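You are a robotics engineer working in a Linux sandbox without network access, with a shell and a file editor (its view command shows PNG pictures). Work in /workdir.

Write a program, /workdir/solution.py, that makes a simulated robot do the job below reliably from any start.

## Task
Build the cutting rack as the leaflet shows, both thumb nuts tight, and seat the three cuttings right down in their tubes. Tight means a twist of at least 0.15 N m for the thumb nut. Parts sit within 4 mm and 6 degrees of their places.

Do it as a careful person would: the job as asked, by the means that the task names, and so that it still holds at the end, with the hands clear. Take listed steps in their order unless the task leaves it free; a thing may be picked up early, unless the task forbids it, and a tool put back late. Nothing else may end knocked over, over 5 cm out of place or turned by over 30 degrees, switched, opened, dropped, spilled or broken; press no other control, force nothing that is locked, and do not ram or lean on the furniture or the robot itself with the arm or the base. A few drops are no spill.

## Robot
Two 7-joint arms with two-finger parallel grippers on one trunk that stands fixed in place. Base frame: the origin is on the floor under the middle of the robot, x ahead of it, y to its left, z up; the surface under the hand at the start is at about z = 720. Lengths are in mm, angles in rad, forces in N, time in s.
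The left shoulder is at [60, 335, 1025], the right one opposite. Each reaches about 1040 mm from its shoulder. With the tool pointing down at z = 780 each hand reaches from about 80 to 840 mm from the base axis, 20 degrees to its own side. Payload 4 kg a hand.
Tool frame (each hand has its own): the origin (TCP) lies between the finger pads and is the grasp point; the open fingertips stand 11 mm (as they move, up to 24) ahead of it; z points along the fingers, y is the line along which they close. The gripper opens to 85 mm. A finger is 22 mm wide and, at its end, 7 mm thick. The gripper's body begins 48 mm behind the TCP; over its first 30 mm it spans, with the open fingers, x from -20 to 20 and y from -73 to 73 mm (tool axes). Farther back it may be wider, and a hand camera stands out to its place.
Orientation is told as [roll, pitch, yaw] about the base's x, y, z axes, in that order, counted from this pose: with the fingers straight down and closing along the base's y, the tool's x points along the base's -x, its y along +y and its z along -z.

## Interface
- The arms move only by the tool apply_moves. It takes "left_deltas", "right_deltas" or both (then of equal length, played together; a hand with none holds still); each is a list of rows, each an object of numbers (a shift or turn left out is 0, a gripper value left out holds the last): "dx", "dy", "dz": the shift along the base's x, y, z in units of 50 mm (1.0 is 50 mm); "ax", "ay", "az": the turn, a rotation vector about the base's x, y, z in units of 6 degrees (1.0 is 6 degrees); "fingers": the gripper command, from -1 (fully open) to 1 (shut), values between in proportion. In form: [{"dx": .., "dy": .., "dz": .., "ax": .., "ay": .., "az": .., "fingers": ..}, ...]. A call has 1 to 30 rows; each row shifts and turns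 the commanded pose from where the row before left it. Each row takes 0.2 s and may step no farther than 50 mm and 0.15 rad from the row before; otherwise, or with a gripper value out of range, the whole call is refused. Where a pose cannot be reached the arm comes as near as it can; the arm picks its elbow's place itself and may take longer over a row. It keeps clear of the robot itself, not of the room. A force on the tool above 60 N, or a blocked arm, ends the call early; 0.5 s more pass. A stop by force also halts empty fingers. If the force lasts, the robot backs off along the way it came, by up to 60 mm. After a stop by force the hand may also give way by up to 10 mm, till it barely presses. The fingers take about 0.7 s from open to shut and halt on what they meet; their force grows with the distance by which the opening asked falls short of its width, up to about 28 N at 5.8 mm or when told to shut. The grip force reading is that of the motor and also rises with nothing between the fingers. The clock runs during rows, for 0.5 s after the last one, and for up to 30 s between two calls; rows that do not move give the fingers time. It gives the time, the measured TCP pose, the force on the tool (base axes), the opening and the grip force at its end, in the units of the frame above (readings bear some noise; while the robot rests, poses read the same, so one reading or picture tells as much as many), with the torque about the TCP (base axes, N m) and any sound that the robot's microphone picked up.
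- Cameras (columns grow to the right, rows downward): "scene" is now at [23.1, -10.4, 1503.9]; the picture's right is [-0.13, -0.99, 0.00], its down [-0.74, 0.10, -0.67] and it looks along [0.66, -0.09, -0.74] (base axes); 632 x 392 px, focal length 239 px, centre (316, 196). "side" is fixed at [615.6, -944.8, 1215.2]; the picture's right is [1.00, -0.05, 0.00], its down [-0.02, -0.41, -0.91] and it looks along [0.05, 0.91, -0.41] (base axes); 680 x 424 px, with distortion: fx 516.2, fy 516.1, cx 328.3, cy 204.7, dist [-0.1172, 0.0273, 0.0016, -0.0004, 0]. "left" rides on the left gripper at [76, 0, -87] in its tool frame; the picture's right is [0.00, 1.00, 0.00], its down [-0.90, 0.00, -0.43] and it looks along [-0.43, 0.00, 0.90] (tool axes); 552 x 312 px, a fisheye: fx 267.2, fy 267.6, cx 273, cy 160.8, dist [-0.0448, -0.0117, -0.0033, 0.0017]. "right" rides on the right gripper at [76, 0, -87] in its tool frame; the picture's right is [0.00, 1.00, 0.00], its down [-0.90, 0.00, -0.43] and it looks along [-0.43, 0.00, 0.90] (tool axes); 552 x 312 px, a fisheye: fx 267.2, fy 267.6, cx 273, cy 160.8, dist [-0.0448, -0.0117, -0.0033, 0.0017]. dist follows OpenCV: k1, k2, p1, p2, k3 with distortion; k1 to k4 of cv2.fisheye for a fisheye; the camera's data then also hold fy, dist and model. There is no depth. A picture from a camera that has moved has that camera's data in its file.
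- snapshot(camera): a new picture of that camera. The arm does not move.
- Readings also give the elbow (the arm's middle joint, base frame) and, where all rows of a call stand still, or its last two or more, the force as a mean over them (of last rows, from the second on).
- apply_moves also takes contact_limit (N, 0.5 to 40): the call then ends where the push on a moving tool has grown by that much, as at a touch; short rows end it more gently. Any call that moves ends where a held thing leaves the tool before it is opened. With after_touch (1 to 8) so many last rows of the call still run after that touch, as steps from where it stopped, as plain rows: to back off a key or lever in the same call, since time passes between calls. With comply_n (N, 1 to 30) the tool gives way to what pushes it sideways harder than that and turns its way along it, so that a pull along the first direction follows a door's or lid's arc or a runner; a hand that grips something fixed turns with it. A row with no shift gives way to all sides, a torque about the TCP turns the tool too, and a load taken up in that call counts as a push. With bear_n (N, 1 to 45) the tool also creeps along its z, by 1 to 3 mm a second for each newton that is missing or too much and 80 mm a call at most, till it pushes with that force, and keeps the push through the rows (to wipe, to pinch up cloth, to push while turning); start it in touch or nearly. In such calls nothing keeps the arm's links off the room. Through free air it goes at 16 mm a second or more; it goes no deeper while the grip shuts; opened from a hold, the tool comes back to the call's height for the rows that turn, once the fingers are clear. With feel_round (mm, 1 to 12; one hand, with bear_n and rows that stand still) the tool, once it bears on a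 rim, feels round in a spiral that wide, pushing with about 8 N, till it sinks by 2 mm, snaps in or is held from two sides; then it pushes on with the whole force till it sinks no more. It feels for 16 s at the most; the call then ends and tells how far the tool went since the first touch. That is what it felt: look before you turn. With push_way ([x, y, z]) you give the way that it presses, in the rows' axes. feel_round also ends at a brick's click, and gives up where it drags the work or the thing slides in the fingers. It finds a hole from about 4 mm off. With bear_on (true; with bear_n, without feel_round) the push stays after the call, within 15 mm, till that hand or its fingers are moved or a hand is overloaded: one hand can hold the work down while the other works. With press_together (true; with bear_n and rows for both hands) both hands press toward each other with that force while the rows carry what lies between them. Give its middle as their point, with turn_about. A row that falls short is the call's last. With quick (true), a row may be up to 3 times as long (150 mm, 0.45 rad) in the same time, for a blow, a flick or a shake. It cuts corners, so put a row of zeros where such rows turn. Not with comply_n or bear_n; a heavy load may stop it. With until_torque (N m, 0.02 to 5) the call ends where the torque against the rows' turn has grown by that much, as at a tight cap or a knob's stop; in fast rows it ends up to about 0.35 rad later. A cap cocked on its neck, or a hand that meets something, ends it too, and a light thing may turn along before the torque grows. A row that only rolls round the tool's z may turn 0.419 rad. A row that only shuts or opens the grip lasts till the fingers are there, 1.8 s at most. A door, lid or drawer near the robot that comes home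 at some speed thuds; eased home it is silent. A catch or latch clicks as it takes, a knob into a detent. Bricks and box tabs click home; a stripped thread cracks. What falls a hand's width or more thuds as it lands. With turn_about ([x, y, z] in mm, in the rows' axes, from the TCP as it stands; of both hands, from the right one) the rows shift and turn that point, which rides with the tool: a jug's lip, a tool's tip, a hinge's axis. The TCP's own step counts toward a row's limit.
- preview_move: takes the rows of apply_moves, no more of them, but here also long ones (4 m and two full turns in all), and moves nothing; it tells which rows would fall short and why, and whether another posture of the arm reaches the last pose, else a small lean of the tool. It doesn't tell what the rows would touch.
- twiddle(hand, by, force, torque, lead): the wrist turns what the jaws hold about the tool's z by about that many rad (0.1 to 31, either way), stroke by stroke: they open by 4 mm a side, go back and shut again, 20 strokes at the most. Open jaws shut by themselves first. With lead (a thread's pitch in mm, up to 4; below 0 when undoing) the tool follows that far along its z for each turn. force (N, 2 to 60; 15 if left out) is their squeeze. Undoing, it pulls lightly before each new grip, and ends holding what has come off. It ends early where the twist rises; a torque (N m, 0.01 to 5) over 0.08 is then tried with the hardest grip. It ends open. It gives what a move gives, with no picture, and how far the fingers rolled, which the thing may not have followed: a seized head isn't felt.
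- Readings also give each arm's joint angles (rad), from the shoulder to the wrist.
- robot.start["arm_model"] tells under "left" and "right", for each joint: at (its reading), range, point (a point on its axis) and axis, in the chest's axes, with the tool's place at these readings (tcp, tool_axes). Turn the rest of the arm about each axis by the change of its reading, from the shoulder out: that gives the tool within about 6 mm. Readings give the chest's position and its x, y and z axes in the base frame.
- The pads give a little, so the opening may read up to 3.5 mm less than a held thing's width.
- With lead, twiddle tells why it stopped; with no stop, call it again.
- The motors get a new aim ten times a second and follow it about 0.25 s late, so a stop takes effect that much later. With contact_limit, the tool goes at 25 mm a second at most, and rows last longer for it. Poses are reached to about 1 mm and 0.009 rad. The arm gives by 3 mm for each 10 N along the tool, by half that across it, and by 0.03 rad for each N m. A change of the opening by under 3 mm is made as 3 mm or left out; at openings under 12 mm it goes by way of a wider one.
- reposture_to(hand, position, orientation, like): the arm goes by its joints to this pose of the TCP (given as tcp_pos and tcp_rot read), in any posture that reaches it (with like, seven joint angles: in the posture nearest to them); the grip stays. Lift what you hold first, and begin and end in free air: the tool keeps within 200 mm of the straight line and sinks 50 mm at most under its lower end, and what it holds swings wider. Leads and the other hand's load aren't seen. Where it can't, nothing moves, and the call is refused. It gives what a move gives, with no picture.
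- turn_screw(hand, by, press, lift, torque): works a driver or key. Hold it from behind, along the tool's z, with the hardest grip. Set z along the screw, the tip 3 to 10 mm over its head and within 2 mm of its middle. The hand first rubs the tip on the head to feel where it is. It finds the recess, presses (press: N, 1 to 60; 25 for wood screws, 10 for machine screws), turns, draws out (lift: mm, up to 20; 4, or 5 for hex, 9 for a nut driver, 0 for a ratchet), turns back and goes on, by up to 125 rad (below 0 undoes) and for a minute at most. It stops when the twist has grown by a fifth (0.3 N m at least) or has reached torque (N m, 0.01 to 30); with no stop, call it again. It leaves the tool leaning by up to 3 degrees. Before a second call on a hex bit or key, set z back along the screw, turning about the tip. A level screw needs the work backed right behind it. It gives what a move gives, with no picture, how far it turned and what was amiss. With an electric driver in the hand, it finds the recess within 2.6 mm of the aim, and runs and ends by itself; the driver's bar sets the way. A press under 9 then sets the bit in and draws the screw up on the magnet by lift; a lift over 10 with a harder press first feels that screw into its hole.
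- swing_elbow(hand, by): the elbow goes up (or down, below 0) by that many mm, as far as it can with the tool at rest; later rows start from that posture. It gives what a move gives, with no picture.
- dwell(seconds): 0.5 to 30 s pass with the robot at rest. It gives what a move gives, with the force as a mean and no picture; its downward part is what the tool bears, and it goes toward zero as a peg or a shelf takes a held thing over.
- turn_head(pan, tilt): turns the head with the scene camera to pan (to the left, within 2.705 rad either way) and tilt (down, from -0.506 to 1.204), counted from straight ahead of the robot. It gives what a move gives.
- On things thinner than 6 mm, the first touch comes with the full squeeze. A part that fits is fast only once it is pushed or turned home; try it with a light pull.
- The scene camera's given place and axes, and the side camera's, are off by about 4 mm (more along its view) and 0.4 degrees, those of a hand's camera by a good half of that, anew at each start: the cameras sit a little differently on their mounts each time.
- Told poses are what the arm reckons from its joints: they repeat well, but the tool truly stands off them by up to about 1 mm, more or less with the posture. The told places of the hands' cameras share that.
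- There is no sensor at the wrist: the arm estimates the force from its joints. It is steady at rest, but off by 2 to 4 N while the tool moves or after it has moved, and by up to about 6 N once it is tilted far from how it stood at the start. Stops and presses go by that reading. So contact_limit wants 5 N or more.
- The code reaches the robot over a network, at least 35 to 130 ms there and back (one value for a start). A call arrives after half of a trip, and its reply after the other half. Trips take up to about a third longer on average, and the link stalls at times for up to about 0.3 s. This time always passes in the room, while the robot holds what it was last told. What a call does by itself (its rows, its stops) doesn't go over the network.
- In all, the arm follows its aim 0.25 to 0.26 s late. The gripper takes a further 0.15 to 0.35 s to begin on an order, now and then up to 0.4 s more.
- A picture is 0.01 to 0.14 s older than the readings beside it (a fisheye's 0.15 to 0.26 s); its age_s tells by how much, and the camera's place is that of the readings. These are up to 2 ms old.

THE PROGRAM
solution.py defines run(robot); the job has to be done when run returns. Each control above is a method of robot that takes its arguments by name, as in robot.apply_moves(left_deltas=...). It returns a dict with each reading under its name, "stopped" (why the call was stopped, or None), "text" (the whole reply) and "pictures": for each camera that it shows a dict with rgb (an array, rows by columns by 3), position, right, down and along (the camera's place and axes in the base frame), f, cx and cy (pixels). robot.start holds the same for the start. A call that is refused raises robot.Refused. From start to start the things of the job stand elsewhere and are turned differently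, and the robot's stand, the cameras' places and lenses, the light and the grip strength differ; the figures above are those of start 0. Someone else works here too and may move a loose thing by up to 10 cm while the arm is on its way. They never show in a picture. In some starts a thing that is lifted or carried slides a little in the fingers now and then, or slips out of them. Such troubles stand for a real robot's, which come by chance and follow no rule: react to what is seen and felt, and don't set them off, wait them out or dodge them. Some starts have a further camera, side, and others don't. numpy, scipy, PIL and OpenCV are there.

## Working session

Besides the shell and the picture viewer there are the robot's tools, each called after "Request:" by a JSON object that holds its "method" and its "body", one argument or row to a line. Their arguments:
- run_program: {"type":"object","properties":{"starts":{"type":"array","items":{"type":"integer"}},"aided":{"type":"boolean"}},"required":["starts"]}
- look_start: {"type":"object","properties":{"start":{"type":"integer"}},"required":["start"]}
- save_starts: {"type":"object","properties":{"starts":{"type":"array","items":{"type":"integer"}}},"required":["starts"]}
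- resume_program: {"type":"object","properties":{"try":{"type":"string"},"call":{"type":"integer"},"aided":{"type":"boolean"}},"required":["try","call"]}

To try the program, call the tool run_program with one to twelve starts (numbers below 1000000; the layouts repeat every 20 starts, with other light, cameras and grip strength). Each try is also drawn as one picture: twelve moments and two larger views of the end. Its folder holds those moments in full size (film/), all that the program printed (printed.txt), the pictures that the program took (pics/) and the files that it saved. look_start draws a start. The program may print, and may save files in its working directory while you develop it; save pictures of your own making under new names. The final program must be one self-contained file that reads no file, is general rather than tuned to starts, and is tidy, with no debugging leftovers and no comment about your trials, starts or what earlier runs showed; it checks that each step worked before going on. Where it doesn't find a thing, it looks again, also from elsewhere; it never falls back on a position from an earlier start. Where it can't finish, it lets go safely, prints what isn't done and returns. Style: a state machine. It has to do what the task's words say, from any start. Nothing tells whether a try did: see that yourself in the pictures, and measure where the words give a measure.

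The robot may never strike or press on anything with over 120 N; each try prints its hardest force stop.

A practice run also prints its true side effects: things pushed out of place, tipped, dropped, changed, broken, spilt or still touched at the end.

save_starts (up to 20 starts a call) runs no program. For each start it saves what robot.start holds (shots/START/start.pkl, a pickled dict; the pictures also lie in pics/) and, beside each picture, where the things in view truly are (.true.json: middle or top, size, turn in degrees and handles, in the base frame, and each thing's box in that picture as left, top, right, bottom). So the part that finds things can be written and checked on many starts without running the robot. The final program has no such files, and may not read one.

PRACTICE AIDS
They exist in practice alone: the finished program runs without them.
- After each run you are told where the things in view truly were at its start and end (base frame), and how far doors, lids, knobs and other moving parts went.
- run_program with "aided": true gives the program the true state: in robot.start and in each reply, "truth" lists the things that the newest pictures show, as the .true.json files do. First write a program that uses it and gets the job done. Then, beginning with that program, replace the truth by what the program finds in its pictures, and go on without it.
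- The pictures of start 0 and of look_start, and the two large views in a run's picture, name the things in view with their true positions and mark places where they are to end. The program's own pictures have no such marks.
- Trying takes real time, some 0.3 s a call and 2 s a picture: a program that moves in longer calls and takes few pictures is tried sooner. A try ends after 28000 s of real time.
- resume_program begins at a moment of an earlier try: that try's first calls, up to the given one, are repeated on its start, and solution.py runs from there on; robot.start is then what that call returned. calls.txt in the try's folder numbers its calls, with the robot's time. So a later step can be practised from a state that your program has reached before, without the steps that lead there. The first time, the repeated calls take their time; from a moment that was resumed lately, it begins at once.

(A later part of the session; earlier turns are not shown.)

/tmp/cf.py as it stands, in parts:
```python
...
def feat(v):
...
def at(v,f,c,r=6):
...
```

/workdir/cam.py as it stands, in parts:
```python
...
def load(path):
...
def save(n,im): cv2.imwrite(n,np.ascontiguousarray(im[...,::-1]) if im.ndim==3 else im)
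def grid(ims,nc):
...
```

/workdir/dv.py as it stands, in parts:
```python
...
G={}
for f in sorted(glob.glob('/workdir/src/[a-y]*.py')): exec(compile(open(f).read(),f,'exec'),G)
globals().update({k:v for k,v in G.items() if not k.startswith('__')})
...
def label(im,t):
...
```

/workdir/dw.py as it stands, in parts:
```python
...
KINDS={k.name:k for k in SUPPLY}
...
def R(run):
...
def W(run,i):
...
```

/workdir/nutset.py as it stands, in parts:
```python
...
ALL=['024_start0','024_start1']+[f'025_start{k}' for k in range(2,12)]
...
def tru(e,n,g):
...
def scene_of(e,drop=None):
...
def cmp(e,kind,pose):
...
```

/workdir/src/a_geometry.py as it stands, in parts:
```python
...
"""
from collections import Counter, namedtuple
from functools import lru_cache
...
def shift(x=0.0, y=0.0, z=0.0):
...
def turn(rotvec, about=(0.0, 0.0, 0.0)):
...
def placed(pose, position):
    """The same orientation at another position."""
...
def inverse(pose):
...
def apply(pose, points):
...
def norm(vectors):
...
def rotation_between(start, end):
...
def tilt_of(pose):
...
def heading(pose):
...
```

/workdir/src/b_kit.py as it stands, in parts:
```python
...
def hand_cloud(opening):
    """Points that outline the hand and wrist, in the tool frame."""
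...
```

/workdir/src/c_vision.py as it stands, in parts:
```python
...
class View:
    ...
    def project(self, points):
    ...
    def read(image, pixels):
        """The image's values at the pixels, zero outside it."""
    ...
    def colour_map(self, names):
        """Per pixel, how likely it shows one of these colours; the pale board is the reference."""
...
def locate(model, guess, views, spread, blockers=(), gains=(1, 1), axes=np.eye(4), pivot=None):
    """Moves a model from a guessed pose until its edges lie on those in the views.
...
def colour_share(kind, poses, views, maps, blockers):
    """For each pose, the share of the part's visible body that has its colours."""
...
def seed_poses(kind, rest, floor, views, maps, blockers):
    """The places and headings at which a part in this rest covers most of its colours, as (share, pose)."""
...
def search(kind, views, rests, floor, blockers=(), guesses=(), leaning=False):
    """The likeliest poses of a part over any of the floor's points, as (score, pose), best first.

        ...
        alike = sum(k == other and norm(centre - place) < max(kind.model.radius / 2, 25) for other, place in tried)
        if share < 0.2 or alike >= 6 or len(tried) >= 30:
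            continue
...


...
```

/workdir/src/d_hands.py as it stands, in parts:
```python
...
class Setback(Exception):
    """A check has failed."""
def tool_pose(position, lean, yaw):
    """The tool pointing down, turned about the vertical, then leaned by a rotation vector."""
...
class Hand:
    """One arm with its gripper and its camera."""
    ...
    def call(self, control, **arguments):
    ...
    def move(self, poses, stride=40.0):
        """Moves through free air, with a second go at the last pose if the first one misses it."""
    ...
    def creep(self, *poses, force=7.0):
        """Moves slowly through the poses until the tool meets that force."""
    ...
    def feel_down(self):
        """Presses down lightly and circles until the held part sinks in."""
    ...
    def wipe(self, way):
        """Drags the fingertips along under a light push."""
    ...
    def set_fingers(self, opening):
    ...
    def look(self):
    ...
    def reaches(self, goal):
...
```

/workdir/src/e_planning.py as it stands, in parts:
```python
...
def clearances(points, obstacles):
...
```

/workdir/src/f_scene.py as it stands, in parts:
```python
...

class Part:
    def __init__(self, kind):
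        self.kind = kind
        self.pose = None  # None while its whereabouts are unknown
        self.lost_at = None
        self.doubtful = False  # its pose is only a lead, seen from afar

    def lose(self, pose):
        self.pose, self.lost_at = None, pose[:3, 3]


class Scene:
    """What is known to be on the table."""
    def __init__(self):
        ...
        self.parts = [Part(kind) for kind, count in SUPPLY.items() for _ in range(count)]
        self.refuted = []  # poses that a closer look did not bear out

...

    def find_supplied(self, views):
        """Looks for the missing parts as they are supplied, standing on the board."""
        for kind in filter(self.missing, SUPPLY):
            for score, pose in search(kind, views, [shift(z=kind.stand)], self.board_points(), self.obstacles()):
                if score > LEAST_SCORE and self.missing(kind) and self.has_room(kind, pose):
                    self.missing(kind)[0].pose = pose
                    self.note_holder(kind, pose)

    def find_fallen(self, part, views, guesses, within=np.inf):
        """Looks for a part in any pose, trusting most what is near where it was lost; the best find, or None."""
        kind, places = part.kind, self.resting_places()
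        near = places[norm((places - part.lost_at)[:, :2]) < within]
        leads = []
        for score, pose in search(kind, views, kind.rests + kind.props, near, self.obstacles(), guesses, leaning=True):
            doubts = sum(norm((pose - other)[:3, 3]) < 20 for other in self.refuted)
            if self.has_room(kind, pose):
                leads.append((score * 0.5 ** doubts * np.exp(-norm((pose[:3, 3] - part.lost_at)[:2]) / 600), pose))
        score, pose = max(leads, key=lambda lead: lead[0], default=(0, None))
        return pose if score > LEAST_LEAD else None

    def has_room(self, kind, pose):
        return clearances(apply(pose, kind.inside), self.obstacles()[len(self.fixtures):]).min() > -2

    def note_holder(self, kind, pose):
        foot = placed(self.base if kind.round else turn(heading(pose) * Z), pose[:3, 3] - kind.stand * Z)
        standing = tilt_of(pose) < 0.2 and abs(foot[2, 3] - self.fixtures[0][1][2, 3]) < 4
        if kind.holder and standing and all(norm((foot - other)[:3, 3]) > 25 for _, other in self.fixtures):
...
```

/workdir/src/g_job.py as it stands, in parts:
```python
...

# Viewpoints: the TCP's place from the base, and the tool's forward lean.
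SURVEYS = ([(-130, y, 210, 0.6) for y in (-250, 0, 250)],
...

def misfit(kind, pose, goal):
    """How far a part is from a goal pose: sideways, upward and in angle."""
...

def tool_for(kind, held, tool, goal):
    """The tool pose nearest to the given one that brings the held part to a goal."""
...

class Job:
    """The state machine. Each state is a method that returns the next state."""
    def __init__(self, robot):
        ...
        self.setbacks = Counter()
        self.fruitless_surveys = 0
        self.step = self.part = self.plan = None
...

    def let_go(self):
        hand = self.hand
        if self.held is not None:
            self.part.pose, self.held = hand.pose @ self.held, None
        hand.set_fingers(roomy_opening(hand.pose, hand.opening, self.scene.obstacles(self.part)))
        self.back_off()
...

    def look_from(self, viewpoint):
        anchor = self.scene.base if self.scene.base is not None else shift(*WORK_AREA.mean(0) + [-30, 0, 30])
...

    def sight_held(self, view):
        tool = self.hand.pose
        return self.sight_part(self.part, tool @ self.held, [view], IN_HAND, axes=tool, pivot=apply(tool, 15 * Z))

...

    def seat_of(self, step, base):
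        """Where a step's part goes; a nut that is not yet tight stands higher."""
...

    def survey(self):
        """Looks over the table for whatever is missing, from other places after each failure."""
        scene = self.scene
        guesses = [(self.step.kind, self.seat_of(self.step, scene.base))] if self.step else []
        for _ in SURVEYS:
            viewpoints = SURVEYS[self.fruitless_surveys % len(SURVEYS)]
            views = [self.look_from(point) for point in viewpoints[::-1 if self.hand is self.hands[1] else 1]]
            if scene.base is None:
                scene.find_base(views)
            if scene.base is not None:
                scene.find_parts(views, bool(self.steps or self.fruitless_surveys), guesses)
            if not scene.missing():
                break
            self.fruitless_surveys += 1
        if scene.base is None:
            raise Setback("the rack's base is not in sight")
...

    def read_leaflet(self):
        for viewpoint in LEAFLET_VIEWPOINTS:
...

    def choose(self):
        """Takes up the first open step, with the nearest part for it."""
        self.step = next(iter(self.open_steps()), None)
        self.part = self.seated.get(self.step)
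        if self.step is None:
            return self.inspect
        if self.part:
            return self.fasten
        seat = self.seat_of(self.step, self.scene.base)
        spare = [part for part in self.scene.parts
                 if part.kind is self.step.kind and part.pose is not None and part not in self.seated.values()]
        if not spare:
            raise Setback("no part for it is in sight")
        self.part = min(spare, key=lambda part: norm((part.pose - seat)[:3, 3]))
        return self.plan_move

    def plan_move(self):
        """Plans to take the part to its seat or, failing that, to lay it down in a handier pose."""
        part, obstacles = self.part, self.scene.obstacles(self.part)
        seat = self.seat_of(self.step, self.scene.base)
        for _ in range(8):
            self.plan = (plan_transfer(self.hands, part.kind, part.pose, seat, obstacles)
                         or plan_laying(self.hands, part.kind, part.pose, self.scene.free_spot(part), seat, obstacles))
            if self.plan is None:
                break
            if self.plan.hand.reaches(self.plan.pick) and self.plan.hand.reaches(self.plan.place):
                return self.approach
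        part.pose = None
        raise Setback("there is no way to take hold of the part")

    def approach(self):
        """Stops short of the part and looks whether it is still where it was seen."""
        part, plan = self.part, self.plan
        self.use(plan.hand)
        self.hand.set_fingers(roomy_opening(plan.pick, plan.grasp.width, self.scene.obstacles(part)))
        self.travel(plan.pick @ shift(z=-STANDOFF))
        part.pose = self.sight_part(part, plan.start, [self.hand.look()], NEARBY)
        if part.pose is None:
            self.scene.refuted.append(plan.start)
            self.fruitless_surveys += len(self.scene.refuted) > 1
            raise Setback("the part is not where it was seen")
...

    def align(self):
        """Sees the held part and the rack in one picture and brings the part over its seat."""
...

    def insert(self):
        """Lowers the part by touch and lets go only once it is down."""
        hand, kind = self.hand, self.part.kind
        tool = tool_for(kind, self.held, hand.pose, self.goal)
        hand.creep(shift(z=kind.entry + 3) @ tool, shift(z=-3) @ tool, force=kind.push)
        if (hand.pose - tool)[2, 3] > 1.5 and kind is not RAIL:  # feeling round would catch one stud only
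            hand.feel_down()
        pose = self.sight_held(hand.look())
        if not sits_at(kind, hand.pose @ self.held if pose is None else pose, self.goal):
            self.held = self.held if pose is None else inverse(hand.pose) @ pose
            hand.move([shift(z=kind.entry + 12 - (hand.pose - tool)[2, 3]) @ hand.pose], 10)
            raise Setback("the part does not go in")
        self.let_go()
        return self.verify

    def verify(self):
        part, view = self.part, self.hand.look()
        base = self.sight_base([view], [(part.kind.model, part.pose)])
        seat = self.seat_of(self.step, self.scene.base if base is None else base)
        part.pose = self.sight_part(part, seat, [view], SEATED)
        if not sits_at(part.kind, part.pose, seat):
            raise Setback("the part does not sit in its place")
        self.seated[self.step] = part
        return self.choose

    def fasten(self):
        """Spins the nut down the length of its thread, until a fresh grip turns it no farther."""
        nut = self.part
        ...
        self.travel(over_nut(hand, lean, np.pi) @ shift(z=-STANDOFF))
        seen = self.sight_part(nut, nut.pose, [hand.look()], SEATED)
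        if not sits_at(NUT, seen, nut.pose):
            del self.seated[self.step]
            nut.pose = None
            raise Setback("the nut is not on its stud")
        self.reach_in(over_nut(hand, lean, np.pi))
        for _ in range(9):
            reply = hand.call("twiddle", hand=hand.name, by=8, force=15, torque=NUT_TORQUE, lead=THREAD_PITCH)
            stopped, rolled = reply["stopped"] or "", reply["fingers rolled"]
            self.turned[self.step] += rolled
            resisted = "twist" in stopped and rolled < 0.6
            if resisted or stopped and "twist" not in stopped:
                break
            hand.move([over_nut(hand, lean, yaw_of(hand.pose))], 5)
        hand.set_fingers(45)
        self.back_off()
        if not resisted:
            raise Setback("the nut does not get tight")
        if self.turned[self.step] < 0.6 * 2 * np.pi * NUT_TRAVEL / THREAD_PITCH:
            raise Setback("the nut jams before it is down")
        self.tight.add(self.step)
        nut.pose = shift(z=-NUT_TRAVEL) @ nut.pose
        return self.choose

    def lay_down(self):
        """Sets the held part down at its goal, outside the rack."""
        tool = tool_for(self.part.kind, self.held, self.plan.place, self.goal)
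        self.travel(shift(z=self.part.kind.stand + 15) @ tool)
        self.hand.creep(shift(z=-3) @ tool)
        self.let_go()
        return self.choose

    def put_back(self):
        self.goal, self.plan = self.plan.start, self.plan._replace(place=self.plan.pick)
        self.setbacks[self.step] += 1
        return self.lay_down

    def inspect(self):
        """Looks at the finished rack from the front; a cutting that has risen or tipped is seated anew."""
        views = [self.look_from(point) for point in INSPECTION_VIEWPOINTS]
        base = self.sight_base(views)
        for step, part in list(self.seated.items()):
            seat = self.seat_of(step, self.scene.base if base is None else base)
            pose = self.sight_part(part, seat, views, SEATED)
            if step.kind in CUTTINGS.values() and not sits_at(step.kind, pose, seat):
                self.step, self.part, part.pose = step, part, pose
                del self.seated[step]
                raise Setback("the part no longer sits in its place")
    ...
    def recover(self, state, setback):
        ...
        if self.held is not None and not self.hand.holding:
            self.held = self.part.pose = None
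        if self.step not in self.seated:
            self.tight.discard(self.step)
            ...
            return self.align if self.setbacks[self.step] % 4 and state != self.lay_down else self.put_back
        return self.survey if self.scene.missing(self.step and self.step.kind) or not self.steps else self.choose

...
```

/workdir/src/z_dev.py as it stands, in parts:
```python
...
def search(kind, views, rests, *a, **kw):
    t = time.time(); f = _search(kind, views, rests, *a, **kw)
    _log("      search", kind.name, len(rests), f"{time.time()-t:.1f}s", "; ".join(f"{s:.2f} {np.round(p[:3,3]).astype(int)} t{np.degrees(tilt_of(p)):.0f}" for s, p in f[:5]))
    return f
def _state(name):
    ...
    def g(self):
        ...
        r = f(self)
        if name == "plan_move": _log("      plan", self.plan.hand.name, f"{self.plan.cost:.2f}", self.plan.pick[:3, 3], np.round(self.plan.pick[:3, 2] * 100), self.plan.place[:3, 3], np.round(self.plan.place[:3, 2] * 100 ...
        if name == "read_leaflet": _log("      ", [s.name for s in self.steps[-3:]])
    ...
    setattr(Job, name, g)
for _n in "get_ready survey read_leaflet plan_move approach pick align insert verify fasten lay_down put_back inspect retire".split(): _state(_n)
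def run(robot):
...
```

```bash
cd /workdir && cat > ed.py <<'E'
def sub(p,a,b,n=1):
    s=open(p).read(); assert s.count(a)>=1,(p,a); assert n==0 or s.count(a)==n,(p,a,s.count(a)); open(p,'w').write(s.replace(a,b))
def between(p,a,b,new):
    s=open(p).read(); i=s.index(a); j=s.index(b,i) if b else len(s); open(p,'w').write(s[:i]+new+s[j:])
A,K,V,H,P,S,J,D=['/workdir/src/'+n+'.py' for n in 'a_geometry b_kit c_vision d_hands e_planning f_scene g_job z_dev'.split()]
E
python3 - <<'E'
from ed import *
between(S,'class Part:','class Scene','''class Part:
    def __init__(self, kind):
        self.kind = kind
        self.pose = None  # None while its whereabouts are unknown
        self.home = None  # its pose as supplied
        self.last_seen = WORK_AREA.mean(0)

    def lose(self, pose):
        self.pose, self.last_seen = None, apply(pose, self.kind.model.centre)


''')
between(S,'    def find_supplied(',None,'''    def find_supplied(self, views):
        """Looks for the missing parts as they are supplied, standing on the board or in holders."""
        for kind in filter(self.missing, SUPPLY):
            for score, pose in search(kind, views, [shift(z=kind.stand)], self.board_points(), self.obstacles()):
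                if score > LEAST_SCORE and self.missing(kind) and self.has_room(kind, pose):
                    part = self.missing(kind)[0]
                    part.pose = part.home = pose
                    if kind.holder:
                        facing = self.base if kind.round else turn(heading(pose) * Z)
                        self.fixtures.append((kind.holder, placed(facing, pose[:3, 3] - kind.stand * Z)))

    def find_fallen(self, kind, views, around, within, guesses, least_score):
        """A part's pose, however it lies, with most trust in what is near a place and not refuted; or None."""
        places = self.resting_places()
        places = places[norm((places - around)[:, :2]) < within]
        finds = [(least_score, None)]
        for score, pose in search(kind, views, kind.rests + kind.props, places, self.obstacles(), guesses, leaning=True):
            centre = apply(pose, kind.model.centre)
            doubts = sum(norm(centre - place) < 20 for place in self.refuted)
            if self.has_room(kind, pose):
                finds.append((score * 0.6 ** doubts * np.exp(-norm((centre - around)[:2]) / 600), pose))
        return max(finds, key=lambda find: find[0])[1]

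    def has_room(self, kind, pose):
        return clearances(apply(pose, kind.inside), self.obstacles()[len(self.fixtures):]).min() > -3
''')
sub(S,"self.refuted = []  # poses that","self.refuted = []  # places of finds that")
sub(V,'alike >= 6 or','alike >= (4 if leaning else 7) or')

between(J,'# Viewpoints:','def misfit','''# Viewpoints: the TCP's place from the base or from a part, and the tool's forward lean.
SURVEYS = ([(-130, y, 210, 0.6) for y in (-250, 0, 250)],
           [(-40, y, 190, 0.5) for y in (-330, -110, 110, 300)],
           [(-190, y, 150, 0.7) for y in (-330, -110, 110, 300)])
CLOSE_VIEWPOINTS = [(-30, -90, 65, 0.6), (-100, 0, 50, 1.1), (-30, 90, 65, 0.6)]
LEAFLET_VIEWPOINTS = [(130, -40, 170, 1.35), (170, -90, 160, 1.3), (60, 0, 170, 1.5), (150, 90, 170, 1.35)]
INSPECTION_VIEWPOINTS = [(-105, -45, 140, 1.3), (-90, 45, 160, 1.15)]

# How far a guessed pose may be off, usually and at worst: three shifts and three turns.
NEARBY = np.array([[3, 3, 1.5, 0.04, 0.04, 0.05], [9, 9, 4.5, 0.12, 0.12, 0.15]])
SEATED = np.array([[1.5, 1.5, 2, 0.03, 0.03, 0.03], [4.5, 4.5, 6, 0.09, 0.09, 0.09]])
IN_HAND = np.array([[2.5, 0.5, 2, 0.02, 0.09, 0.015], [5.5, 0.7, 5.5, 0.025, 0.35, 0.025]])
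IN_MORTISE = np.array([0.5, 0.5, 0.1, 0.005, 0.003, 0.01])
FIXED = np.array([2, 2, 1.2, 0.003, 0.003, 0.005])

TRIES_PER_STEP = 12


''')
sub(J,'''def tool_for(''','''def deep_in(kind, pose, goal):
    """Whether a part is so far into its seat that drawing it out could lift the rack."""
    sideways, upward, _ = misfit(kind, pose, goal)
    return sideways < 10 and upward < kind.entry - 22


def tool_for(''')
between(J,'    def look_from(','    def sight_held','''    def look_from(self, viewpoint, anchor=None):
        """A view from beside an anchor, or the base, with the hand on that side."""
        if anchor is None:
            base = self.scene.base if self.scene.base is not None else shift(*WORK_AREA.mean(0) + [-30, 0, 30])
            position = anchor = apply(base, viewpoint[:3])
        else:
            position = anchor + viewpoint[:3]
        self.use(self.hands[int(anchor[1] > 60)])
        self.hand.set_fingers(FULL_OPENING)
        tool = tool_pose(position, -viewpoint[3] * Y, np.pi)
        self.travel(shift(z=least_lift(self.hand, tool, hand_cloud(FULL_OPENING), self.scene.obstacles())) @ tool)
        return self.hand.look()

    def look_over(self, viewpoints):
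        return [self.look_from(point) for point in viewpoints[::-1 if self.hand is self.hands[1] else 1]]

    def sight_part(self, part, guess, views, spreads, **options):
        """Locates a part near a guessed pose, or farther off if it fits clearly better there; else None."""
        kind, blockers = part.kind, self.scene.obstacles(part)
        near, far = (locate(kind.model, guess, views, spread, blockers, kind.gains, **options)
                     for spread in (np.minimum(spreads[0], kind.leeway), spreads[1]))
        pose, support = far if far[1] > near[1] + 0.08 else near
        return pose if support > kind.least_support else None

''')
between(J,'    def survey(','    def read_leaflet','''    def survey(self):
        """Looks for the base and the parts, from other places while something is missing."""
        for viewpoints in SURVEYS:
            views = self.look_over(viewpoints)
            if self.scene.base is None:
                self.scene.find_base(views)
            if self.scene.base is not None:
                self.scene.find_supplied(views)
            if not self.scene.missing():
                break
        if self.scene.base is None:
            raise Setback("the rack's base is not in sight")
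        return self.read_leaflet

''')
between(J,'    def choose(','    def align(','''    def choose(self):
        """Takes up the first open step, with a lost part for it or else the nearest one."""
        self.step = next(iter(self.open_steps()), None)
        self.part = self.seated.get(self.step)
        if self.step is None:
            return self.inspect
        if self.part:
            return self.fasten
        spare = [part for part in self.scene.parts if part.kind is self.step.kind and part not in self.seated.values()]
        self.part = min(spare, key=lambda part: 0 if part.pose is None else norm((part.pose - self.seat())[:3, 3]))
        return self.seek if self.part.pose is None else self.plan_move

    def seek(self):
        """Looks over the table for a lost part, from other places after each failure."""
        part = self.part
        views = self.look_over(SURVEYS[self.searches % len(SURVEYS)])
        self.searches += 1
        guesses = [pose for pose in (self.seat(), part.home) if pose is not None]
        part.pose = self.scene.find_fallen(part.kind, views, part.last_seen, np.inf, guesses, LEAST_LEAD)
        if part.pose is None:
            raise Setback("the part is not in sight")
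        return self.study

    def study(self):
        """Makes out from close by how a part lies."""
        part, lead = self.part, self.part.pose
        centre = apply(lead, part.kind.model.centre)
        try:
            views = [self.look_from(point, centre) for point in CLOSE_VIEWPOINTS]
        finally:
            part.pose = None
        part.pose = self.scene.find_fallen(part.kind, views, centre, part.kind.model.radius / 2 + 20, [lead], LEAST_SCORE)
        if part.pose is None:
            self.scene.refuted.append(centre)
            raise Setback("a closer look does not show the part")
        return self.verify if sits_at(part.kind, part.pose, self.seat()) else self.plan_move

    def plan_move(self):
        """Plans to take the part to its seat or, failing that, to lay it down in a handier pose."""
        part, kind, obstacles = self.part, self.part.kind, self.scene.obstacles(self.part)
        for _ in range(8):
            self.plan = (plan_transfer(self.hands, kind, kind.holds, part.pose, self.seat(), obstacles)
                         or plan_laying(self.hands, kind, part.pose, self.scene.free_spot(part), self.seat(), obstacles))
            if self.plan and self.plan.hand.reaches(self.plan.pick) and self.plan.hand.reaches(self.plan.place):
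                return self.approach
            if not self.plan:
                break
        return self.nudge

    def nudge(self):
        """Drags a part that can't be taken hold of toward the open."""
        part, pose = self.part, self.part.pose
        plan = plan_nudge(self.hands, part.kind, pose, self.scene.free_spot(part), self.scene.obstacles(part))
        if plan:
            hand, tool, way = plan
            self.use(hand)
            hand.set_fingers(0)
            self.travel(shift(z=30) @ tool)
            hand.creep(shift(z=-6) @ tool)
            hand.wipe(way)
            hand.move([shift(z=40) @ hand.pose], 15)
        part.lose(pose)
        raise Setback("there is no room to take hold of the part")

    def approach(self):
        """Stops short of the part and looks whether it is still where it was seen."""
        part, plan = self.part, self.plan
        self.use(plan.hand)
        self.hand.set_fingers(roomy_opening(plan.pick, plan.grasp.width, self.scene.obstacles(part)))
        self.travel(plan.pick @ shift(z=-STANDOFF))
        part.pose = self.sight_part(part, plan.start, [self.hand.look()], NEARBY)
        if part.pose is None:
            part.lose(plan.start)
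            raise Setback("the part is not where it was seen")
        sideways, upward, angle = misfit(part.kind, part.pose, plan.start)
        if np.hypot(sideways, upward) > 5 or angle > 0.12:
            return self.study
        return self.pick

    def pick(self):
        hand, part, plan = self.hand, self.part, self.plan
        grip = apply(inverse(plan.start) @ plan.pick, 15 * Z)
        before, after = apply(plan.start, grip), apply(part.pose, grip)
        self.reach_in(shift(*after - before) @ turn(rotation_between(plan.start, part.pose) * Z, before) @ plan.pick)
        hand.set_fingers(0)
        if not hand.holding or abs(hand.opening - plan.grasp.width) > 4:
            width = hand.opening
            part.lose(plan.start)
            self.let_go(plan.grasp.width)
            raise Setback(f"the fingers shut at {width} mm")
        self.held, self.goal, self.searches = inverse(plan.pick) @ plan.start, plan.goal, 0
        self.scene.refuted.clear()
        if not sits_at(part.kind, plan.goal, self.seat()):
            return self.lay_down
        return self.insert if deep_in(part.kind, part.pose, plan.goal) else self.align

''')
between(J,'    def insert(','    def verify','''    def insert(self):
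        """Lowers the part by touch and lets go only once it is down, or too far in to be drawn out."""
        hand, kind = self.hand, self.part.kind
        tool = tool_for(kind, self.held, hand.pose, self.goal)
        over = shift(z=min(kind.entry + 3, (hand.pose - tool)[2, 3])) @ tool
        hand.creep(over, shift(z=-3) @ tool, force=kind.push)
        if (hand.pose - tool)[2, 3] > kind.snag:
            hand.feel_down()
        pose = self.sight_held(hand.look())
        if pose is not None:
            self.held = inverse(hand.pose) @ pose
        pose = hand.pose @ self.held
        if not sits_at(kind, pose, self.goal) and not deep_in(kind, pose, self.goal):
            hand.move([shift(z=kind.entry + 12 - (hand.pose - tool)[2, 3]) @ hand.pose], 10)
            raise Setback("the part does not go in")
        self.let_go(hand.opening)
        return self.verify

''')
between(J,'    def verify','    def fasten','''    def verify(self):
        part, view = self.part, self.hand.look()
        base = self.sight_base([view], [(part.kind.model, part.pose)])
        seat = self.seat() if base is None else self.seat_of(self.step, base)
        part.pose = self.sight_part(part, seat, [view], SEATED)
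        if not sits_at(part.kind, part.pose, seat):
            part.lose(seat)
            raise Setback("the part does not sit in its place")
        self.seated[self.step] = part
        return self.choose

''')
between(J,'            del self.seated[self.step]\n            nut.pose','    def inspect','''            del self.seated[self.step]
            nut.lose(nut.pose)
            raise Setback("the nut is not on its stud")
        self.reach_in(over_nut(hand, lean, np.pi))
        resisted = 0
        for _ in range(9):
            reply = hand.call("twiddle", hand=hand.name, by=8, force=15, torque=NUT_TORQUE, lead=THREAD_PITCH)
            self.turned[self.step] += reply["fingers rolled"]
            resisted = resisted + 1 if twist_met(reply["stopped"]) > LEAST_NUT_TORQUE else 0
            if resisted == 2 or reply["stopped"] and not resisted:
                break
            hand.move([over_nut(hand, lean, np.pi)], 5)
        hand.set_fingers(45)
        self.back_off()
        if resisted < 2:
            raise Setback("the nut does not get tight")
        if self.turned[self.step] < 0.6 * 2 * np.pi * NUT_TRAVEL / THREAD_PITCH:
            raise Setback("the nut jams before it is down")
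        self.tight.add(self.step)
        nut.pose = shift(z=-NUT_TRAVEL) @ nut.pose
        return self.choose

    def lay_down(self):
        """Sets the held part down by touch, outside the rack."""
        self.travel(shift(z=self.part.kind.stand + 25) @ self.plan.place)
        self.hand.creep(shift(z=-8) @ self.plan.place)
        self.let_go(self.hand.opening)
        return self.choose

    def put_back(self):
        """Finds a place for a part that can't be fitted as it is held: its holder, or a free spot."""
        hand, part, obstacles = self.hand, self.part, self.scene.obstacles(self.part)
        self.setbacks[self.step] += 1
        spot, grasp = self.scene.free_spot(part), Grasp(inverse(self.held), hand.opening, 0)
        for goal in [part.home] * (part.home is not None) + list(layings(part.kind, spot, obstacles)):
            tools, strains = stances(hand, part.kind, goal, [grasp], obstacles)
            _, tool = best_stance(tools[0], strains[0], grasp.width, obstacles)
            if tool is not None:
                break
        else:
            tool = placed(self.plan.pick, spot)
            tool = shift(z=spot[2] - apply(tool @ self.held, part.kind.skin)[:, 2].min()) @ tool
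        self.plan = self.plan._replace(place=tool)
        return self.lay_down

''')
sub(J,'''    def let_go(self):
        hand = self.hand''','''    def let_go(self, width):
        hand = self.hand''')
sub(J,'roomy_opening(hand.pose, hand.opening, self.scene.obstacles(self.part))','roomy_opening(hand.pose, width, self.scene.obstacles(self.part))')
sub(J,'''    def seat_of(self, step, base):''','''    def seat(self):
        return self.seat_of(self.step, self.scene.base)

    def seat_of(self, step, base):''')
sub(J,'self.fruitless_surveys = 0','self.searches = 0  # for the part that is lost')
sub(J,'''                self.step, self.part, part.pose = step, part, pose
''','''                self.step = step
                part.lose(seat)
''')
sub(J,'''            self.held = self.part.pose = None
''','''            self.part.lose(self.hand.pose @ self.held)
            self.held = None
''')
sub(J,"        return self.survey if self.scene.missing(self.step and self.step.kind) or not self.steps else self.choose","        return self.choose if self.steps else self.survey")
sub(J,'''class Job:''','''def twist_met(stopped):
    """The torque that the reason for a twiddle's stop speaks for."""
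    slip = re.search(r"slip, at about ([\\d.]+) N m", stopped or "")
    return float(slip[1]) if slip else NUT_TORQUE * ("twist" in (stopped or ""))


class Job:''')
sub(J,'Spins the nut down the length of its thread, until a fresh grip turns it no farther.','Spins the nut down the length of its thread, until it has stood up to the torque twice running.')
sub(A,'from collections import','import re\nfrom collections import')
sub(D,'"get_ready survey read_leaflet','"get_ready survey seek study nudge read_leaflet')
sub(D,'if name == "plan_move": _log','if name == "plan_move" and self.plan: _log')
sub(D,'''"ruled out", [len''','''"w", self.plan.grasp.width, "goal", self.plan.goal[:3, 3], "ruled out", [len''')
sub(D,'''    _log("      search", kind.name, len(rests), f"{time.time()-t:.1f}s", "; ".join(f"{s:.2f} {np.round(p[:3,3]).astype(int)} t{np.degrees(tilt_of(p)):.0f}" for s, p in f[:5]))''','''    _log("      search", kind.name, len(rests), f"{time.time()-t:.1f}s", "; ".join(f"{s:.2f} {np.round(apply(p, kind.model.centre)).astype(int)} t{np.degrees(tilt_of(p)):.0f}" for s, p in f[:4]), _true(kind, f[0][1]) if f else "")''')
E
sed -n '/def align/,/def insert/p' src/g_job.py; time python3 -c "
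from dw import *
for k in SUPPLY: print(k.name,len(k.holds),len(k.rescues),sorted(set(g.width for g in k.holds+k.rescues)))"
```

```text
    def align(self):
        """Sees the held part and the rack in one picture and brings the part over its seat."""
        hand, kind = self.hand, self.part.kind
        tool = tool_for(kind, self.held, self.plan.place, self.goal)
        for _ in range(3):
            self.travel(shift(-kind.aside, 0, kind.entry + 22) @ tool)
            view = hand.look()
            pose = self.sight_held(view)
            base = None if pose is None else self.sight_base([view], [(kind.model, pose)])
            if base is None:
                raise Setback("the part and the rack can't both be made out")
            self.held, self.goal = inverse(hand.pose) @ pose, self.seat_of(self.step, base)
            if kind in (RAIL, NUT):
                self.goal = shift(*self.stud_offset(base, view, [(kind.model, pose)])) @ self.goal
            before, tool = tool, tool_for(kind, self.held, tool, self.goal)
            if np.isinf(hand.strain(tool)) or room_at(tool, hand.opening, PLAYS[-1], self.scene.obstacles(self.part)) < -1:
                return self.put_back
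            if norm(rotation_between(before, tool)) < 0.04:
                break
        hand.move([shift(z=kind.entry + height) @ tool for height in (22, 12)], 20)
        return self.insert

    def insert(self):
upright 182 264 [5.7, 14, 34, 50, 64, 72]
rail 2296 136 [10, 42.5]
thumb nut 268 100 [24]
tube 198 168 [24]
green cutting 10 56 [25]
pink cutting 10 56 [25]
yellow cutting 10 56 [25]
real	0m3.059s
user	0m3.185s
sys	0m0.169s
```

```bash
cd /workdir && python3 - <<'E'
from ed import *
sub(J,'''        try:
            views = [self.look_from(point, centre) for point in CLOSE_VIEWPOINTS]
        finally:
            part.pose = None
''','''        views = [self.look_from(point, centre) for point in CLOSE_VIEWPOINTS]
        part.pose = None
''')
sub(J,'''angle > 0.12:
            return self.study
''','''angle > 0.12:
            raise Setback("the part lies a little differently")
''')
between(J,'    def sight_part(','    def sight_held','''    def sight_part(self, part, guesses, views, spreads, **options):
        """Locates a part near one of some guessed poses, or farther off if it fits clearly better there; else None."""
        kind, blockers, fits = part.kind, self.scene.obstacles(part), []
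        for guess in guesses:
            for spread, bonus in ((np.minimum(spreads[0], kind.leeway), 0.08), (spreads[1], 0)):
                pose, support = locate(kind.model, guess, views, spread, blockers, kind.gains, **options)
                fits.append((support + bonus, pose if support > kind.least_support else None))
        return max(fits, key=lambda fit: fit[0])[1]

''')
sub(J,'self.sight_part(self.part, tool @ self.held,','self.sight_part(self.part, [tool @ self.held],')
sub(J,'self.sight_part(part, plan.start,','self.sight_part(part, [plan.start],')
sub(J,'self.sight_part(nut, nut.pose,','self.sight_part(nut, [nut.pose],')
sub(J,'self.sight_part(part, seat, views,','self.sight_part(part, [seat], views,')
sub(J,'''        part.pose = self.sight_part(part, seat, [view], SEATED)
        if not sits_at(part.kind, part.pose, seat):
            part.lose(seat)
''','''        part.pose = self.sight_part(part, [seat, part.pose], [view], SEATED)
        if not sits_at(part.kind, part.pose, seat):
            if part.pose is None or not deep_in(part.kind, part.pose, seat):
                part.lose(seat)
''')
sub(J,'''        for _ in range(3):
            self.travel(shift(-kind.aside, 0, kind.entry + 22) @ tool)''','''        aside = kind.aside + 10 * (self.setbacks[self.step] % 3)
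        for _ in range(3):
            self.travel(shift(-aside, 0, kind.entry + 22) @ tool)''')
E
cat > /tmp/tp2.py <<'E'
import sys,time; sys.path.insert(0,'/workdir')
from nutset import *
class Rb:
    start=pickle.load(open('/workdir/shots/0/start.pkl','rb'))
hands=[Hand(Rb,'right'),Hand(Rb,'left')]
def show(p): return None if p is None else f"{p.hand.name} cost {p.cost:.2f} w{p.grasp.width} pick {p.pick[:3,3].round()} f{(p.pick[:3,2]*100).round()} place {p.place[:3,3].round()} f{(p.place[:3,2]*100).round()}"
def plan(s,kind,pose,seat):
    obs=s.obstacles(); t=time.time(); spot=s.free_spot(None)
    p=plan_transfer(hands,kind,kind.holds,pose,seat,obs); print('   direct',show(p),f'{time.time()-t:.1f}s')
    p=plan_laying(hands,kind,pose,spot,seat,obs); print('   laying',spot,show(p),f'{time.time()-t:.1f}s')
    n=plan_nudge(hands,kind,pose,spot,obs); print('   nudge',n and (n[0].name,n[1][:3,3].round(),n[1][:3,2].round(2),n[2].round()),f'{time.time()-t:.1f}s')
if __name__=='__main__':
  for run,ids,k,seat in (('025_start11',(11,12,13),'upright',(0,90,0)),('025_start6',(11,12,13),'upright',(0,90,0)),('025_start5',(11,12,13),'upright',(0,90,0)),('025_start3',(21,22,23),'rail',(0,0,58))):
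    vs=[W(run,i) for i in ids]; e=vs[0].e; s=scene_of(e); kind=KINDS[k]; t=time.time()
    pose=s.find_fallen(kind,vs,np.array([720,50,740.]),np.inf,[],.15)
    print(run,f'{time.time()-t:.0f}s',cmp(e,kind,pose)); plan(s,kind,pose,s.base@shift(*seat))
  e=R('025_start7')[46]; s=scene_of(e)
  for rest in NUT.rests+NUT.props:
    print('nut',np.degrees(tilt_of(rest))); plan(s,NUT,shift(680,100,732)@turn(1.0*Z)@rest,s.base@shift(0,90,74))
  e=R('025_start2')[34]; s=scene_of(e); [setattr(p,'pose',None) for p in s.parts if p.kind is TUBE]
  for T in (shift(650,-120,732)@turn(.3*Z),shift(665.5,-120,732)@turn(np.pi/2*Z),shift(800,-220,732)@turn(2*Z)):
    print('tube',T[:3,3]); plan(s,TUBE,T@turn(np.pi*Z)@TUBE.rests[0] if T[0,3]==650 else T@TUBE.rests[0],s.base@shift(0,46,-5))
  for a in (0,1.5,3):
    print('cutting',a); plan(s,CUTTINGS['pink'],shift(610,-120,732)@turn(a*Z)@CUTTINGS['pink'].rests[0],s.base@shift(0,46,87))
E
python3 /tmp/tp2.py
```

```text
025_start11 19s c[705 168 756] t 69 | err [0.2 0.2 2.5] true t70
   direct left cost 2.15 w64 pick [705. 181. 759.] f[  0.  20. -98.] place [719.  24. 774.] f[ -0. -84. -54.] 0.0s
   laying [ 804. -284.  732.] None 0.2s
   nudge ('left', array([700., 173., 791.]), array([ 0.2 , -0.2 , -0.96]), array([-34.,   7.,   0.])) 0.2s
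025_start6 15s c[744  76 742] t 86 | err [ 0.7 -0.8 -2. ] true t85
   direct None 0.0s
   laying [ 810. -284.  732.] None 0.3s
   nudge ('left', array([739.,  81., 773.]), array([ 0.2 , -0.2 , -0.96]), array([29., 19.,  0.])) 0.3s
025_start5 20s c[708 150 749] t 89 | err [ 0.4  0.2 -2.4] true t90
   direct right cost 2.24 w64 pick [714. 156. 754.] f[ 58.  58. -57.] place [718.   8. 774.] f[  0.  56. -83.] 0.0s
   laying [ 810. -287.  732.] None 0.8s
   nudge ('left', array([704., 155., 779.]), array([ 0.2 , -0.2 , -0.96]), array([ 19., -29.,   0.])) 0.9s
025_start3 24s c[810 -86 744] t 15 | err [-0.9  0.5 -0.1] true t22
   direct right cost 1.80 w42.5 pick [808. -89. 760.] f[ 14.  19. -97.] place [717. -72. 831.] f[ 11. -20. -97.] 0.5s
   laying [ 864. -251.  732.] right cost 2.91 w42.5 pick [ 806. -114.  761.] f[ 24.  29. -93.] place [ 844. -271.  755.] f[ 21.  21. -96.] 1.1s
   nudge ('right', array([801., -86., 774.]), array([ 0.39,  0.  , -0.92]), array([-19., -29.,   0.])) 1.1s
nut 0.0
   direct left cost 0.47 w24 pick [674. 102. 761.] f[ 28.  -9. -96.] place [714.  17. 856.] f[ 26. -15. -96.] 1.1s
   laying [ 864. -254.  732.] None 1.1s
   nudge ('left', array([675., 105., 770.]), array([ 0.2 , -0.2 , -0.96]), array([ 19., -29.,   0.])) 1.1s
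nut 89.99999999999999
   direct left cost 1.65 w24 pick [688. 112. 761.] f[-14. -23. -96.] place [705.  23. 842.] f[ 83. -48. -27.] 0.1s
   laying [ 864. -254.  732.] None 0.1s
   nudge ('left', array([679., 111., 780.]), array([ 0.2 , -0.2 , -0.96]), array([ 19., -29.,   0.])) 0.1s
nut 45.83662361046585
   direct left cost 0.64 w24 pick [685. 107. 761.] f[  -5.   -8. -100.] place [709.  20. 850.] f[ 56. -32. -76.] 0.1s
   laying [ 864. -254.  732.] None 0.1s
   nudge ('left', array([678., 109., 779.]), array([ 0.2 , -0.2 , -0.96]), array([ 19., -29.,   0.])) 0.1s
nut 180.0
   direct None 0.0s
   laying [ 864. -254.  732.] None 0.1s
   nudge ('left', array([675., 105., 770.]), array([ 0.2 , -0.2 , -0.96]), array([ 19., -29.,   0.])) 0.1s
tube [ 650. -120.  732.]
   direct right cost 1.62 w24 pick [ 554. -147.  754.] f[ 78.   7. -62.] place [709. -28. 847.] f[ 64.  -0. -76.] 0.4s
   laying [ 873. -245.  732.] None 0.5s
   nudge ('left', array([ 601., -129.,  778.]), array([ 0.2 , -0.2 , -0.96]), array([  7., -34.,   0.])) 0.5s
tube [ 665.5 -120.   732. ]
   direct None 0.0s
   laying [ 873. -245.  732.] None 0.1s
   nudge ('right', array([656., -79., 776.]), array([ 0.39,  0.19, -0.9 ]), array([-34.,  -7.,   0.])) 0.1s
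tube [ 800. -220.  732.]
   direct None 0.0s
   laying [ 873. -245.  732.] None 0.1s
   nudge ('right', array([ 776., -178.,  778.]), array([ 0.2 ,  0.  , -0.98]), array([34., -7.,  0.])) 0.2s
cutting 0
   direct right cost 0.53 w25 pick [ 623. -120.  763.] f[   1.   -0. -100.] place [704. -37. 855.] f[ 86.  50. -12.] 0.0s
   laying [ 873. -245.  732.] None 0.0s
   nudge ('left', array([ 607., -115.,  782.]), array([ 0.2 , -0.2 , -0.96]), array([ -7., -34.,   0.])) 0.1s
cutting 1.5
   direct right cost 0.56 w25 pick [ 611. -107.  763.] f[   0.    1. -100.] place [704. -37. 855.] f[ 86.  50. -12.] 0.0s
   laying [ 873. -245.  732.] None 0.0s
   nudge ('left', array([ 605., -114.,  782.]), array([ 0.2 , -0.2 , -0.96]), array([ 29., -19.,   0.])) 0.0s
cutting 3
   direct right cost 0.82 w25 pick [ 597. -118.  763.] f[  -1.    0. -100.] place [704. -37. 855.] f[ 86.  50. -12.] 0.0s
   laying [ 873. -245.  732.] None 0.0s
   nudge ('left', array([ 604., -115.,  782.]), array([ 0.2 , -0.2 , -0.96]), array([ -7., -34.,   0.])) 0.0s
```

```bash
cd /workdir && cat > /tmp/sv.py <<'E'
import sys,time; sys.path.insert(0,'/workdir')
from nutset import *
import dv
_s=dv.G['search']; last={}
def spy(kind,*a,**k):
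    f=_s(kind,*a,**k); last[kind.name]=[round(x[0],2) for x in f[:SUPPLY.get(kind,1)+1]]; return f
dv.G['search']=spy
for run in sys.argv[1:] or ALL:
    vs=[W(run,i) for i in (2,3,4)]; s=Scene(); s.find_base(vs); s.find_supplied(vs)
    tr=dict(truth=[t for v in vs for t in v.e['truth']])
    err=max(norm(apply(p.pose,p.kind.model.centre)[:2]-tru(tr,p.kind.name,p.pose)['centre'][:2]) for p in s.parts if p.pose is not None)
    print(run[4:],'missing',[p.kind.name for p in s.missing()],f'{err:.1f}',' '.join(f"{k[:3]}{[float(x) for x in v]}".replace(' ','').replace('0.','.') for k,v in last.items()),flush=True)
E
timeout 560 python3 /tmp/sv.py
```

```text
start0 missing [] 2.7 bas[.7] upr[.69,.69] rai[.66,.08] thu[.65,.6,.11] tub[.44,.39,.36,.27] gre[.5,.19] pin[.5] yel[.4,.3]
start1 missing ['tube'] 4.3 bas[.67] upr[.68,.67,.25] rai[.65,.05] thu[.6,.57,.04] tub[.43,.36,.28,.23] gre[.48,.19] pin[.48,.32] yel[.33,.27]
start2 missing ['upright', 'upright', 'tube', 'tube', 'tube'] 4.0 bas[.63,.21] upr[.17,.16,.14] rai[.42,.14] thu[.56,.49,.08] tub[.24,.16] gre[.35] pin[.41] yel[.35,.31]
start3 missing ['thumb nut'] 2.7 bas[.71] upr[.65,.64] rai[.68,.07] thu[.68,.12,.03] tub[.44,.39,.36,.25] gre[.44,.18] pin[.51,.27] yel[.35,.29]
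start4 missing [] 4.1 bas[.69] upr[.69,.68] rai[.69,.07] thu[.67,.59,.02] tub[.52,.45,.41,.28] gre[.48,.19] pin[.53] yel[.39,.3]
start5 missing ['thumb nut', 'thumb nut'] 3.9 bas[.69] upr[.66,.66] rai[.59,.07] thu[.17,.13,.03] tub[.38,.36,.31,.21] gre[.43,.17] pin[.51,.22] yel[.37,.31]
start6 missing [] 3.6 bas[.71,.26] upr[.7,.66] rai[.74,.06] thu[.68,.62,.12] tub[.49,.43,.43,.27] gre[.52,.2] pin[.54,.27] yel[.43,.27]
start7 missing ['tube'] 3.8 bas[.66] upr[.69,.69] rai[.55,.06] thu[.66,.56,.08] tub[.39,.31,.25,.21] gre[.46] pin[.48,.22] yel[.38,.29]
start8 missing [] 3.4 bas[.7,.2] upr[.68,.68] rai[.77,.07] thu[.69,.68,.21] tub[.61,.51,.5,.34] gre[.51,.21] pin[.53,.33] yel[.41,.28]
start9 missing [] 3.8 bas[.68] upr[.69,.66] rai[.72,.06] thu[.67,.63,.02] tub[.56,.45,.44,.28] gre[.5,.19] pin[.51,.32] yel[.39,.27]
start10 missing ['tube'] 2.7 bas[.65] upr[.7,.69] rai[.59,.08] thu[.63,.58,.08] tub[.45,.36,.3,.26] gre[.5] pin[.51] yel[.38,.29]
start11 missing [] 4.1 bas[.69,.25] upr[.62,.62] rai[.69,.07] thu[.7,.61,.03] tub[.49,.42,.37,.34] gre[.49] pin[.48,.26] yel[.35,.26]
```

```bash
cd /workdir && cat > /tmp/cm.py <<'E'
import sys; sys.path.insert(0,'/tmp')
from cf import *
ims=[]
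for run in ('025_start2','025_start3','025_start5','025_start8'):
    v=W(run,4); c=(655,197,745); u=v.project(np.array(c,float)); x0=int(np.clip(u[0]-70,0,552-140)); y0=int(np.clip(u[1]-75,0,312-150))
    ms=[v.colour_map(k.colours) for k in (UPRIGHT,NUT)]; f=feat(v)
    cr=lambda a:a[y0:y0+150,x0:x0+140]
    ims.append(label(cv2.resize(np.hstack([cr(v.rgb)]+[np.dstack([cr(m*255).astype(np.uint8)]*3) for m in ms]),None,fx=1.5,fy=1.5),run[4:]))
    print(run,'nut',at(v,f,(608,160,747),8),at(v,f,(608,235,747),8),'board rgb',np.median(v.read(v.rgb,v.project(np.array([[650,190,732.],[650,120,732]]))),0))
    for y in (160,235):
        P=np.array([703,y,0])+np.array([[x,s*7,z] for x in(-10,0,10) for z in(760,770,780,790) for s in [1 if y<175 else -1]]); print('    up',np.median(v.read(f,v.project(P)),0),end='')
    print()
save('v/cm.png',grid(ims,2))
E
python3 /tmp/cm.py
```

```text
025_start2 nut [-0.12  0.55  0.14] [-0.07 -0.27  0.06] board rgb [255.  245.5 194.5]
    up [ 0.77 -0.67 -1.53]    up [ 0.72 -0.56 -1.64]
025_start3 nut [-0.47  0.72  0.49] [-0.19 -0.74  0.19] board rgb [255.  213.5 155. ]
    up [ 0.57 -0.5  -1.56]    up [ 0.46 -0.33 -1.6 ]
025_start5 nut [-0.15  0.52  0.07] [-0.06 -0.34 -0.07] board rgb [245.5 221.  171.5]
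    up [ 0.8  -0.65 -1.86]    up [ 0.7  -0.58 -1.65]
025_start8 nut [-0.4   0.65  0.66] [ 0.08 -0.87  0.06] board rgb [228.  185.5 134.5]
    up [ 0.59 -0.48 -1.8 ]    up [ 0.47 -0.35 -1.65]
```

View /workdir/v/cm.png

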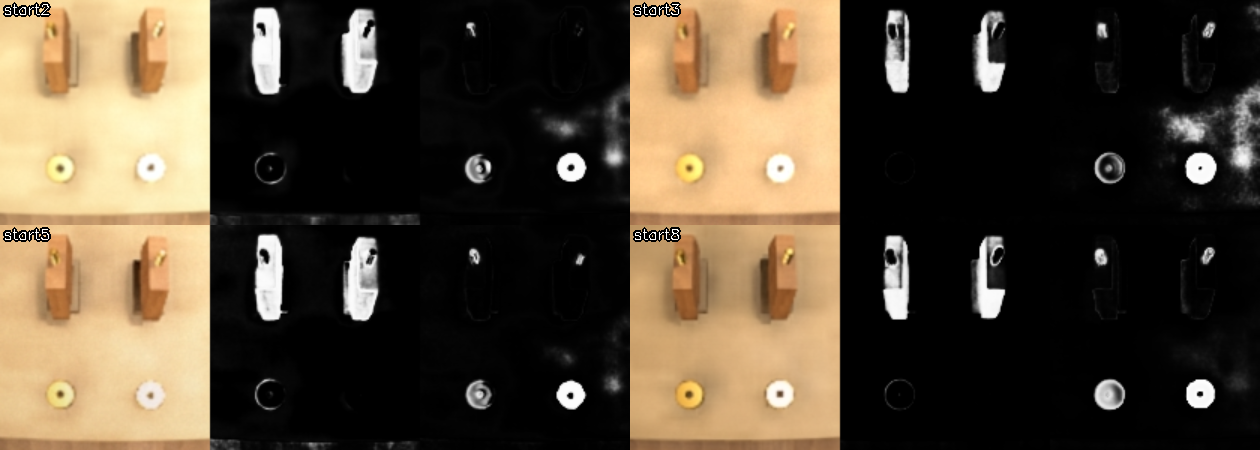

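```bash
cd /workdir && cat > /tmp/t3.py <<'E'
import sys,time; sys.path.insert(0,'/workdir')
from nutset import *
for run,kind in (('025_start2',UPRIGHT),('025_start5',NUT),('025_start3',NUT)):
    vs=[W(run,i) for i in (2,3,4)]; s=Scene(); s.find_base(vs); maps=[v.colour_map(kind.colours) for v in vs]
    seeds=sorted(seed_poses(kind,shift(z=kind.stand),s.board_points(),vs,maps,s.obstacles()),key=lambda x:-x[0])
    print(run,' '.join(f"{a:.2f}({p[0,3]:.0f},{p[1,3]:.0f})" for a,p in seeds[:40:3]))
    for y in (160,235):
        T=shift(703 if kind is UPRIGHT else 608,y,732+kind.stand); print('   true',[round(float(colour_share(kind,T[None],[v],[m],s.obstacles())[0]),2) for v,m in zip(vs,maps)])
E
python3 /tmp/t3.py
```

```text
025_start2 0.73(888,-68) 0.73(888,-65) 0.73(879,-74) 0.72(885,-68) 0.72(888,-71) 0.72(879,-71) 0.71(879,-62) 0.71(879,-77) 0.71(879,-59) 0.71(879,-86) 0.71(879,-89) 0.71(879,-68) 0.70(879,-53) 0.70(879,-56)
   true [0.5, 0.61, 0.83]
   true [0.56, 0.55, 0.91]
025_start5 0.79(591,43) 0.74(609,-98) 0.73(621,-104) 0.73(609,-29) 0.71(600,-74) 0.70(600,-47) 0.69(633,-74) 0.69(609,-17) 0.68(630,-110) 0.68(618,-59) 0.67(600,-104) 0.67(606,52) 0.67(591,-68) 0.66(606,7)
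   true [0.55, 0.63, 0.91]
   true [0.54, 0.72, 0.47]
025_start3 0.75(612,-26) 0.75(606,-8) 0.73(609,-62) 0.70(615,-14) 0.68(609,160) 0.67(633,-14) 0.66(618,-68) 0.66(621,-44) 0.65(633,-2) 0.65(618,-92) 0.65(624,-20) 0.64(630,-89) 0.62(624,-8) 0.61(600,-92)
   true [0.66, 0.67, 0.97]
   true [0.64, 0.65, 0.28]
```

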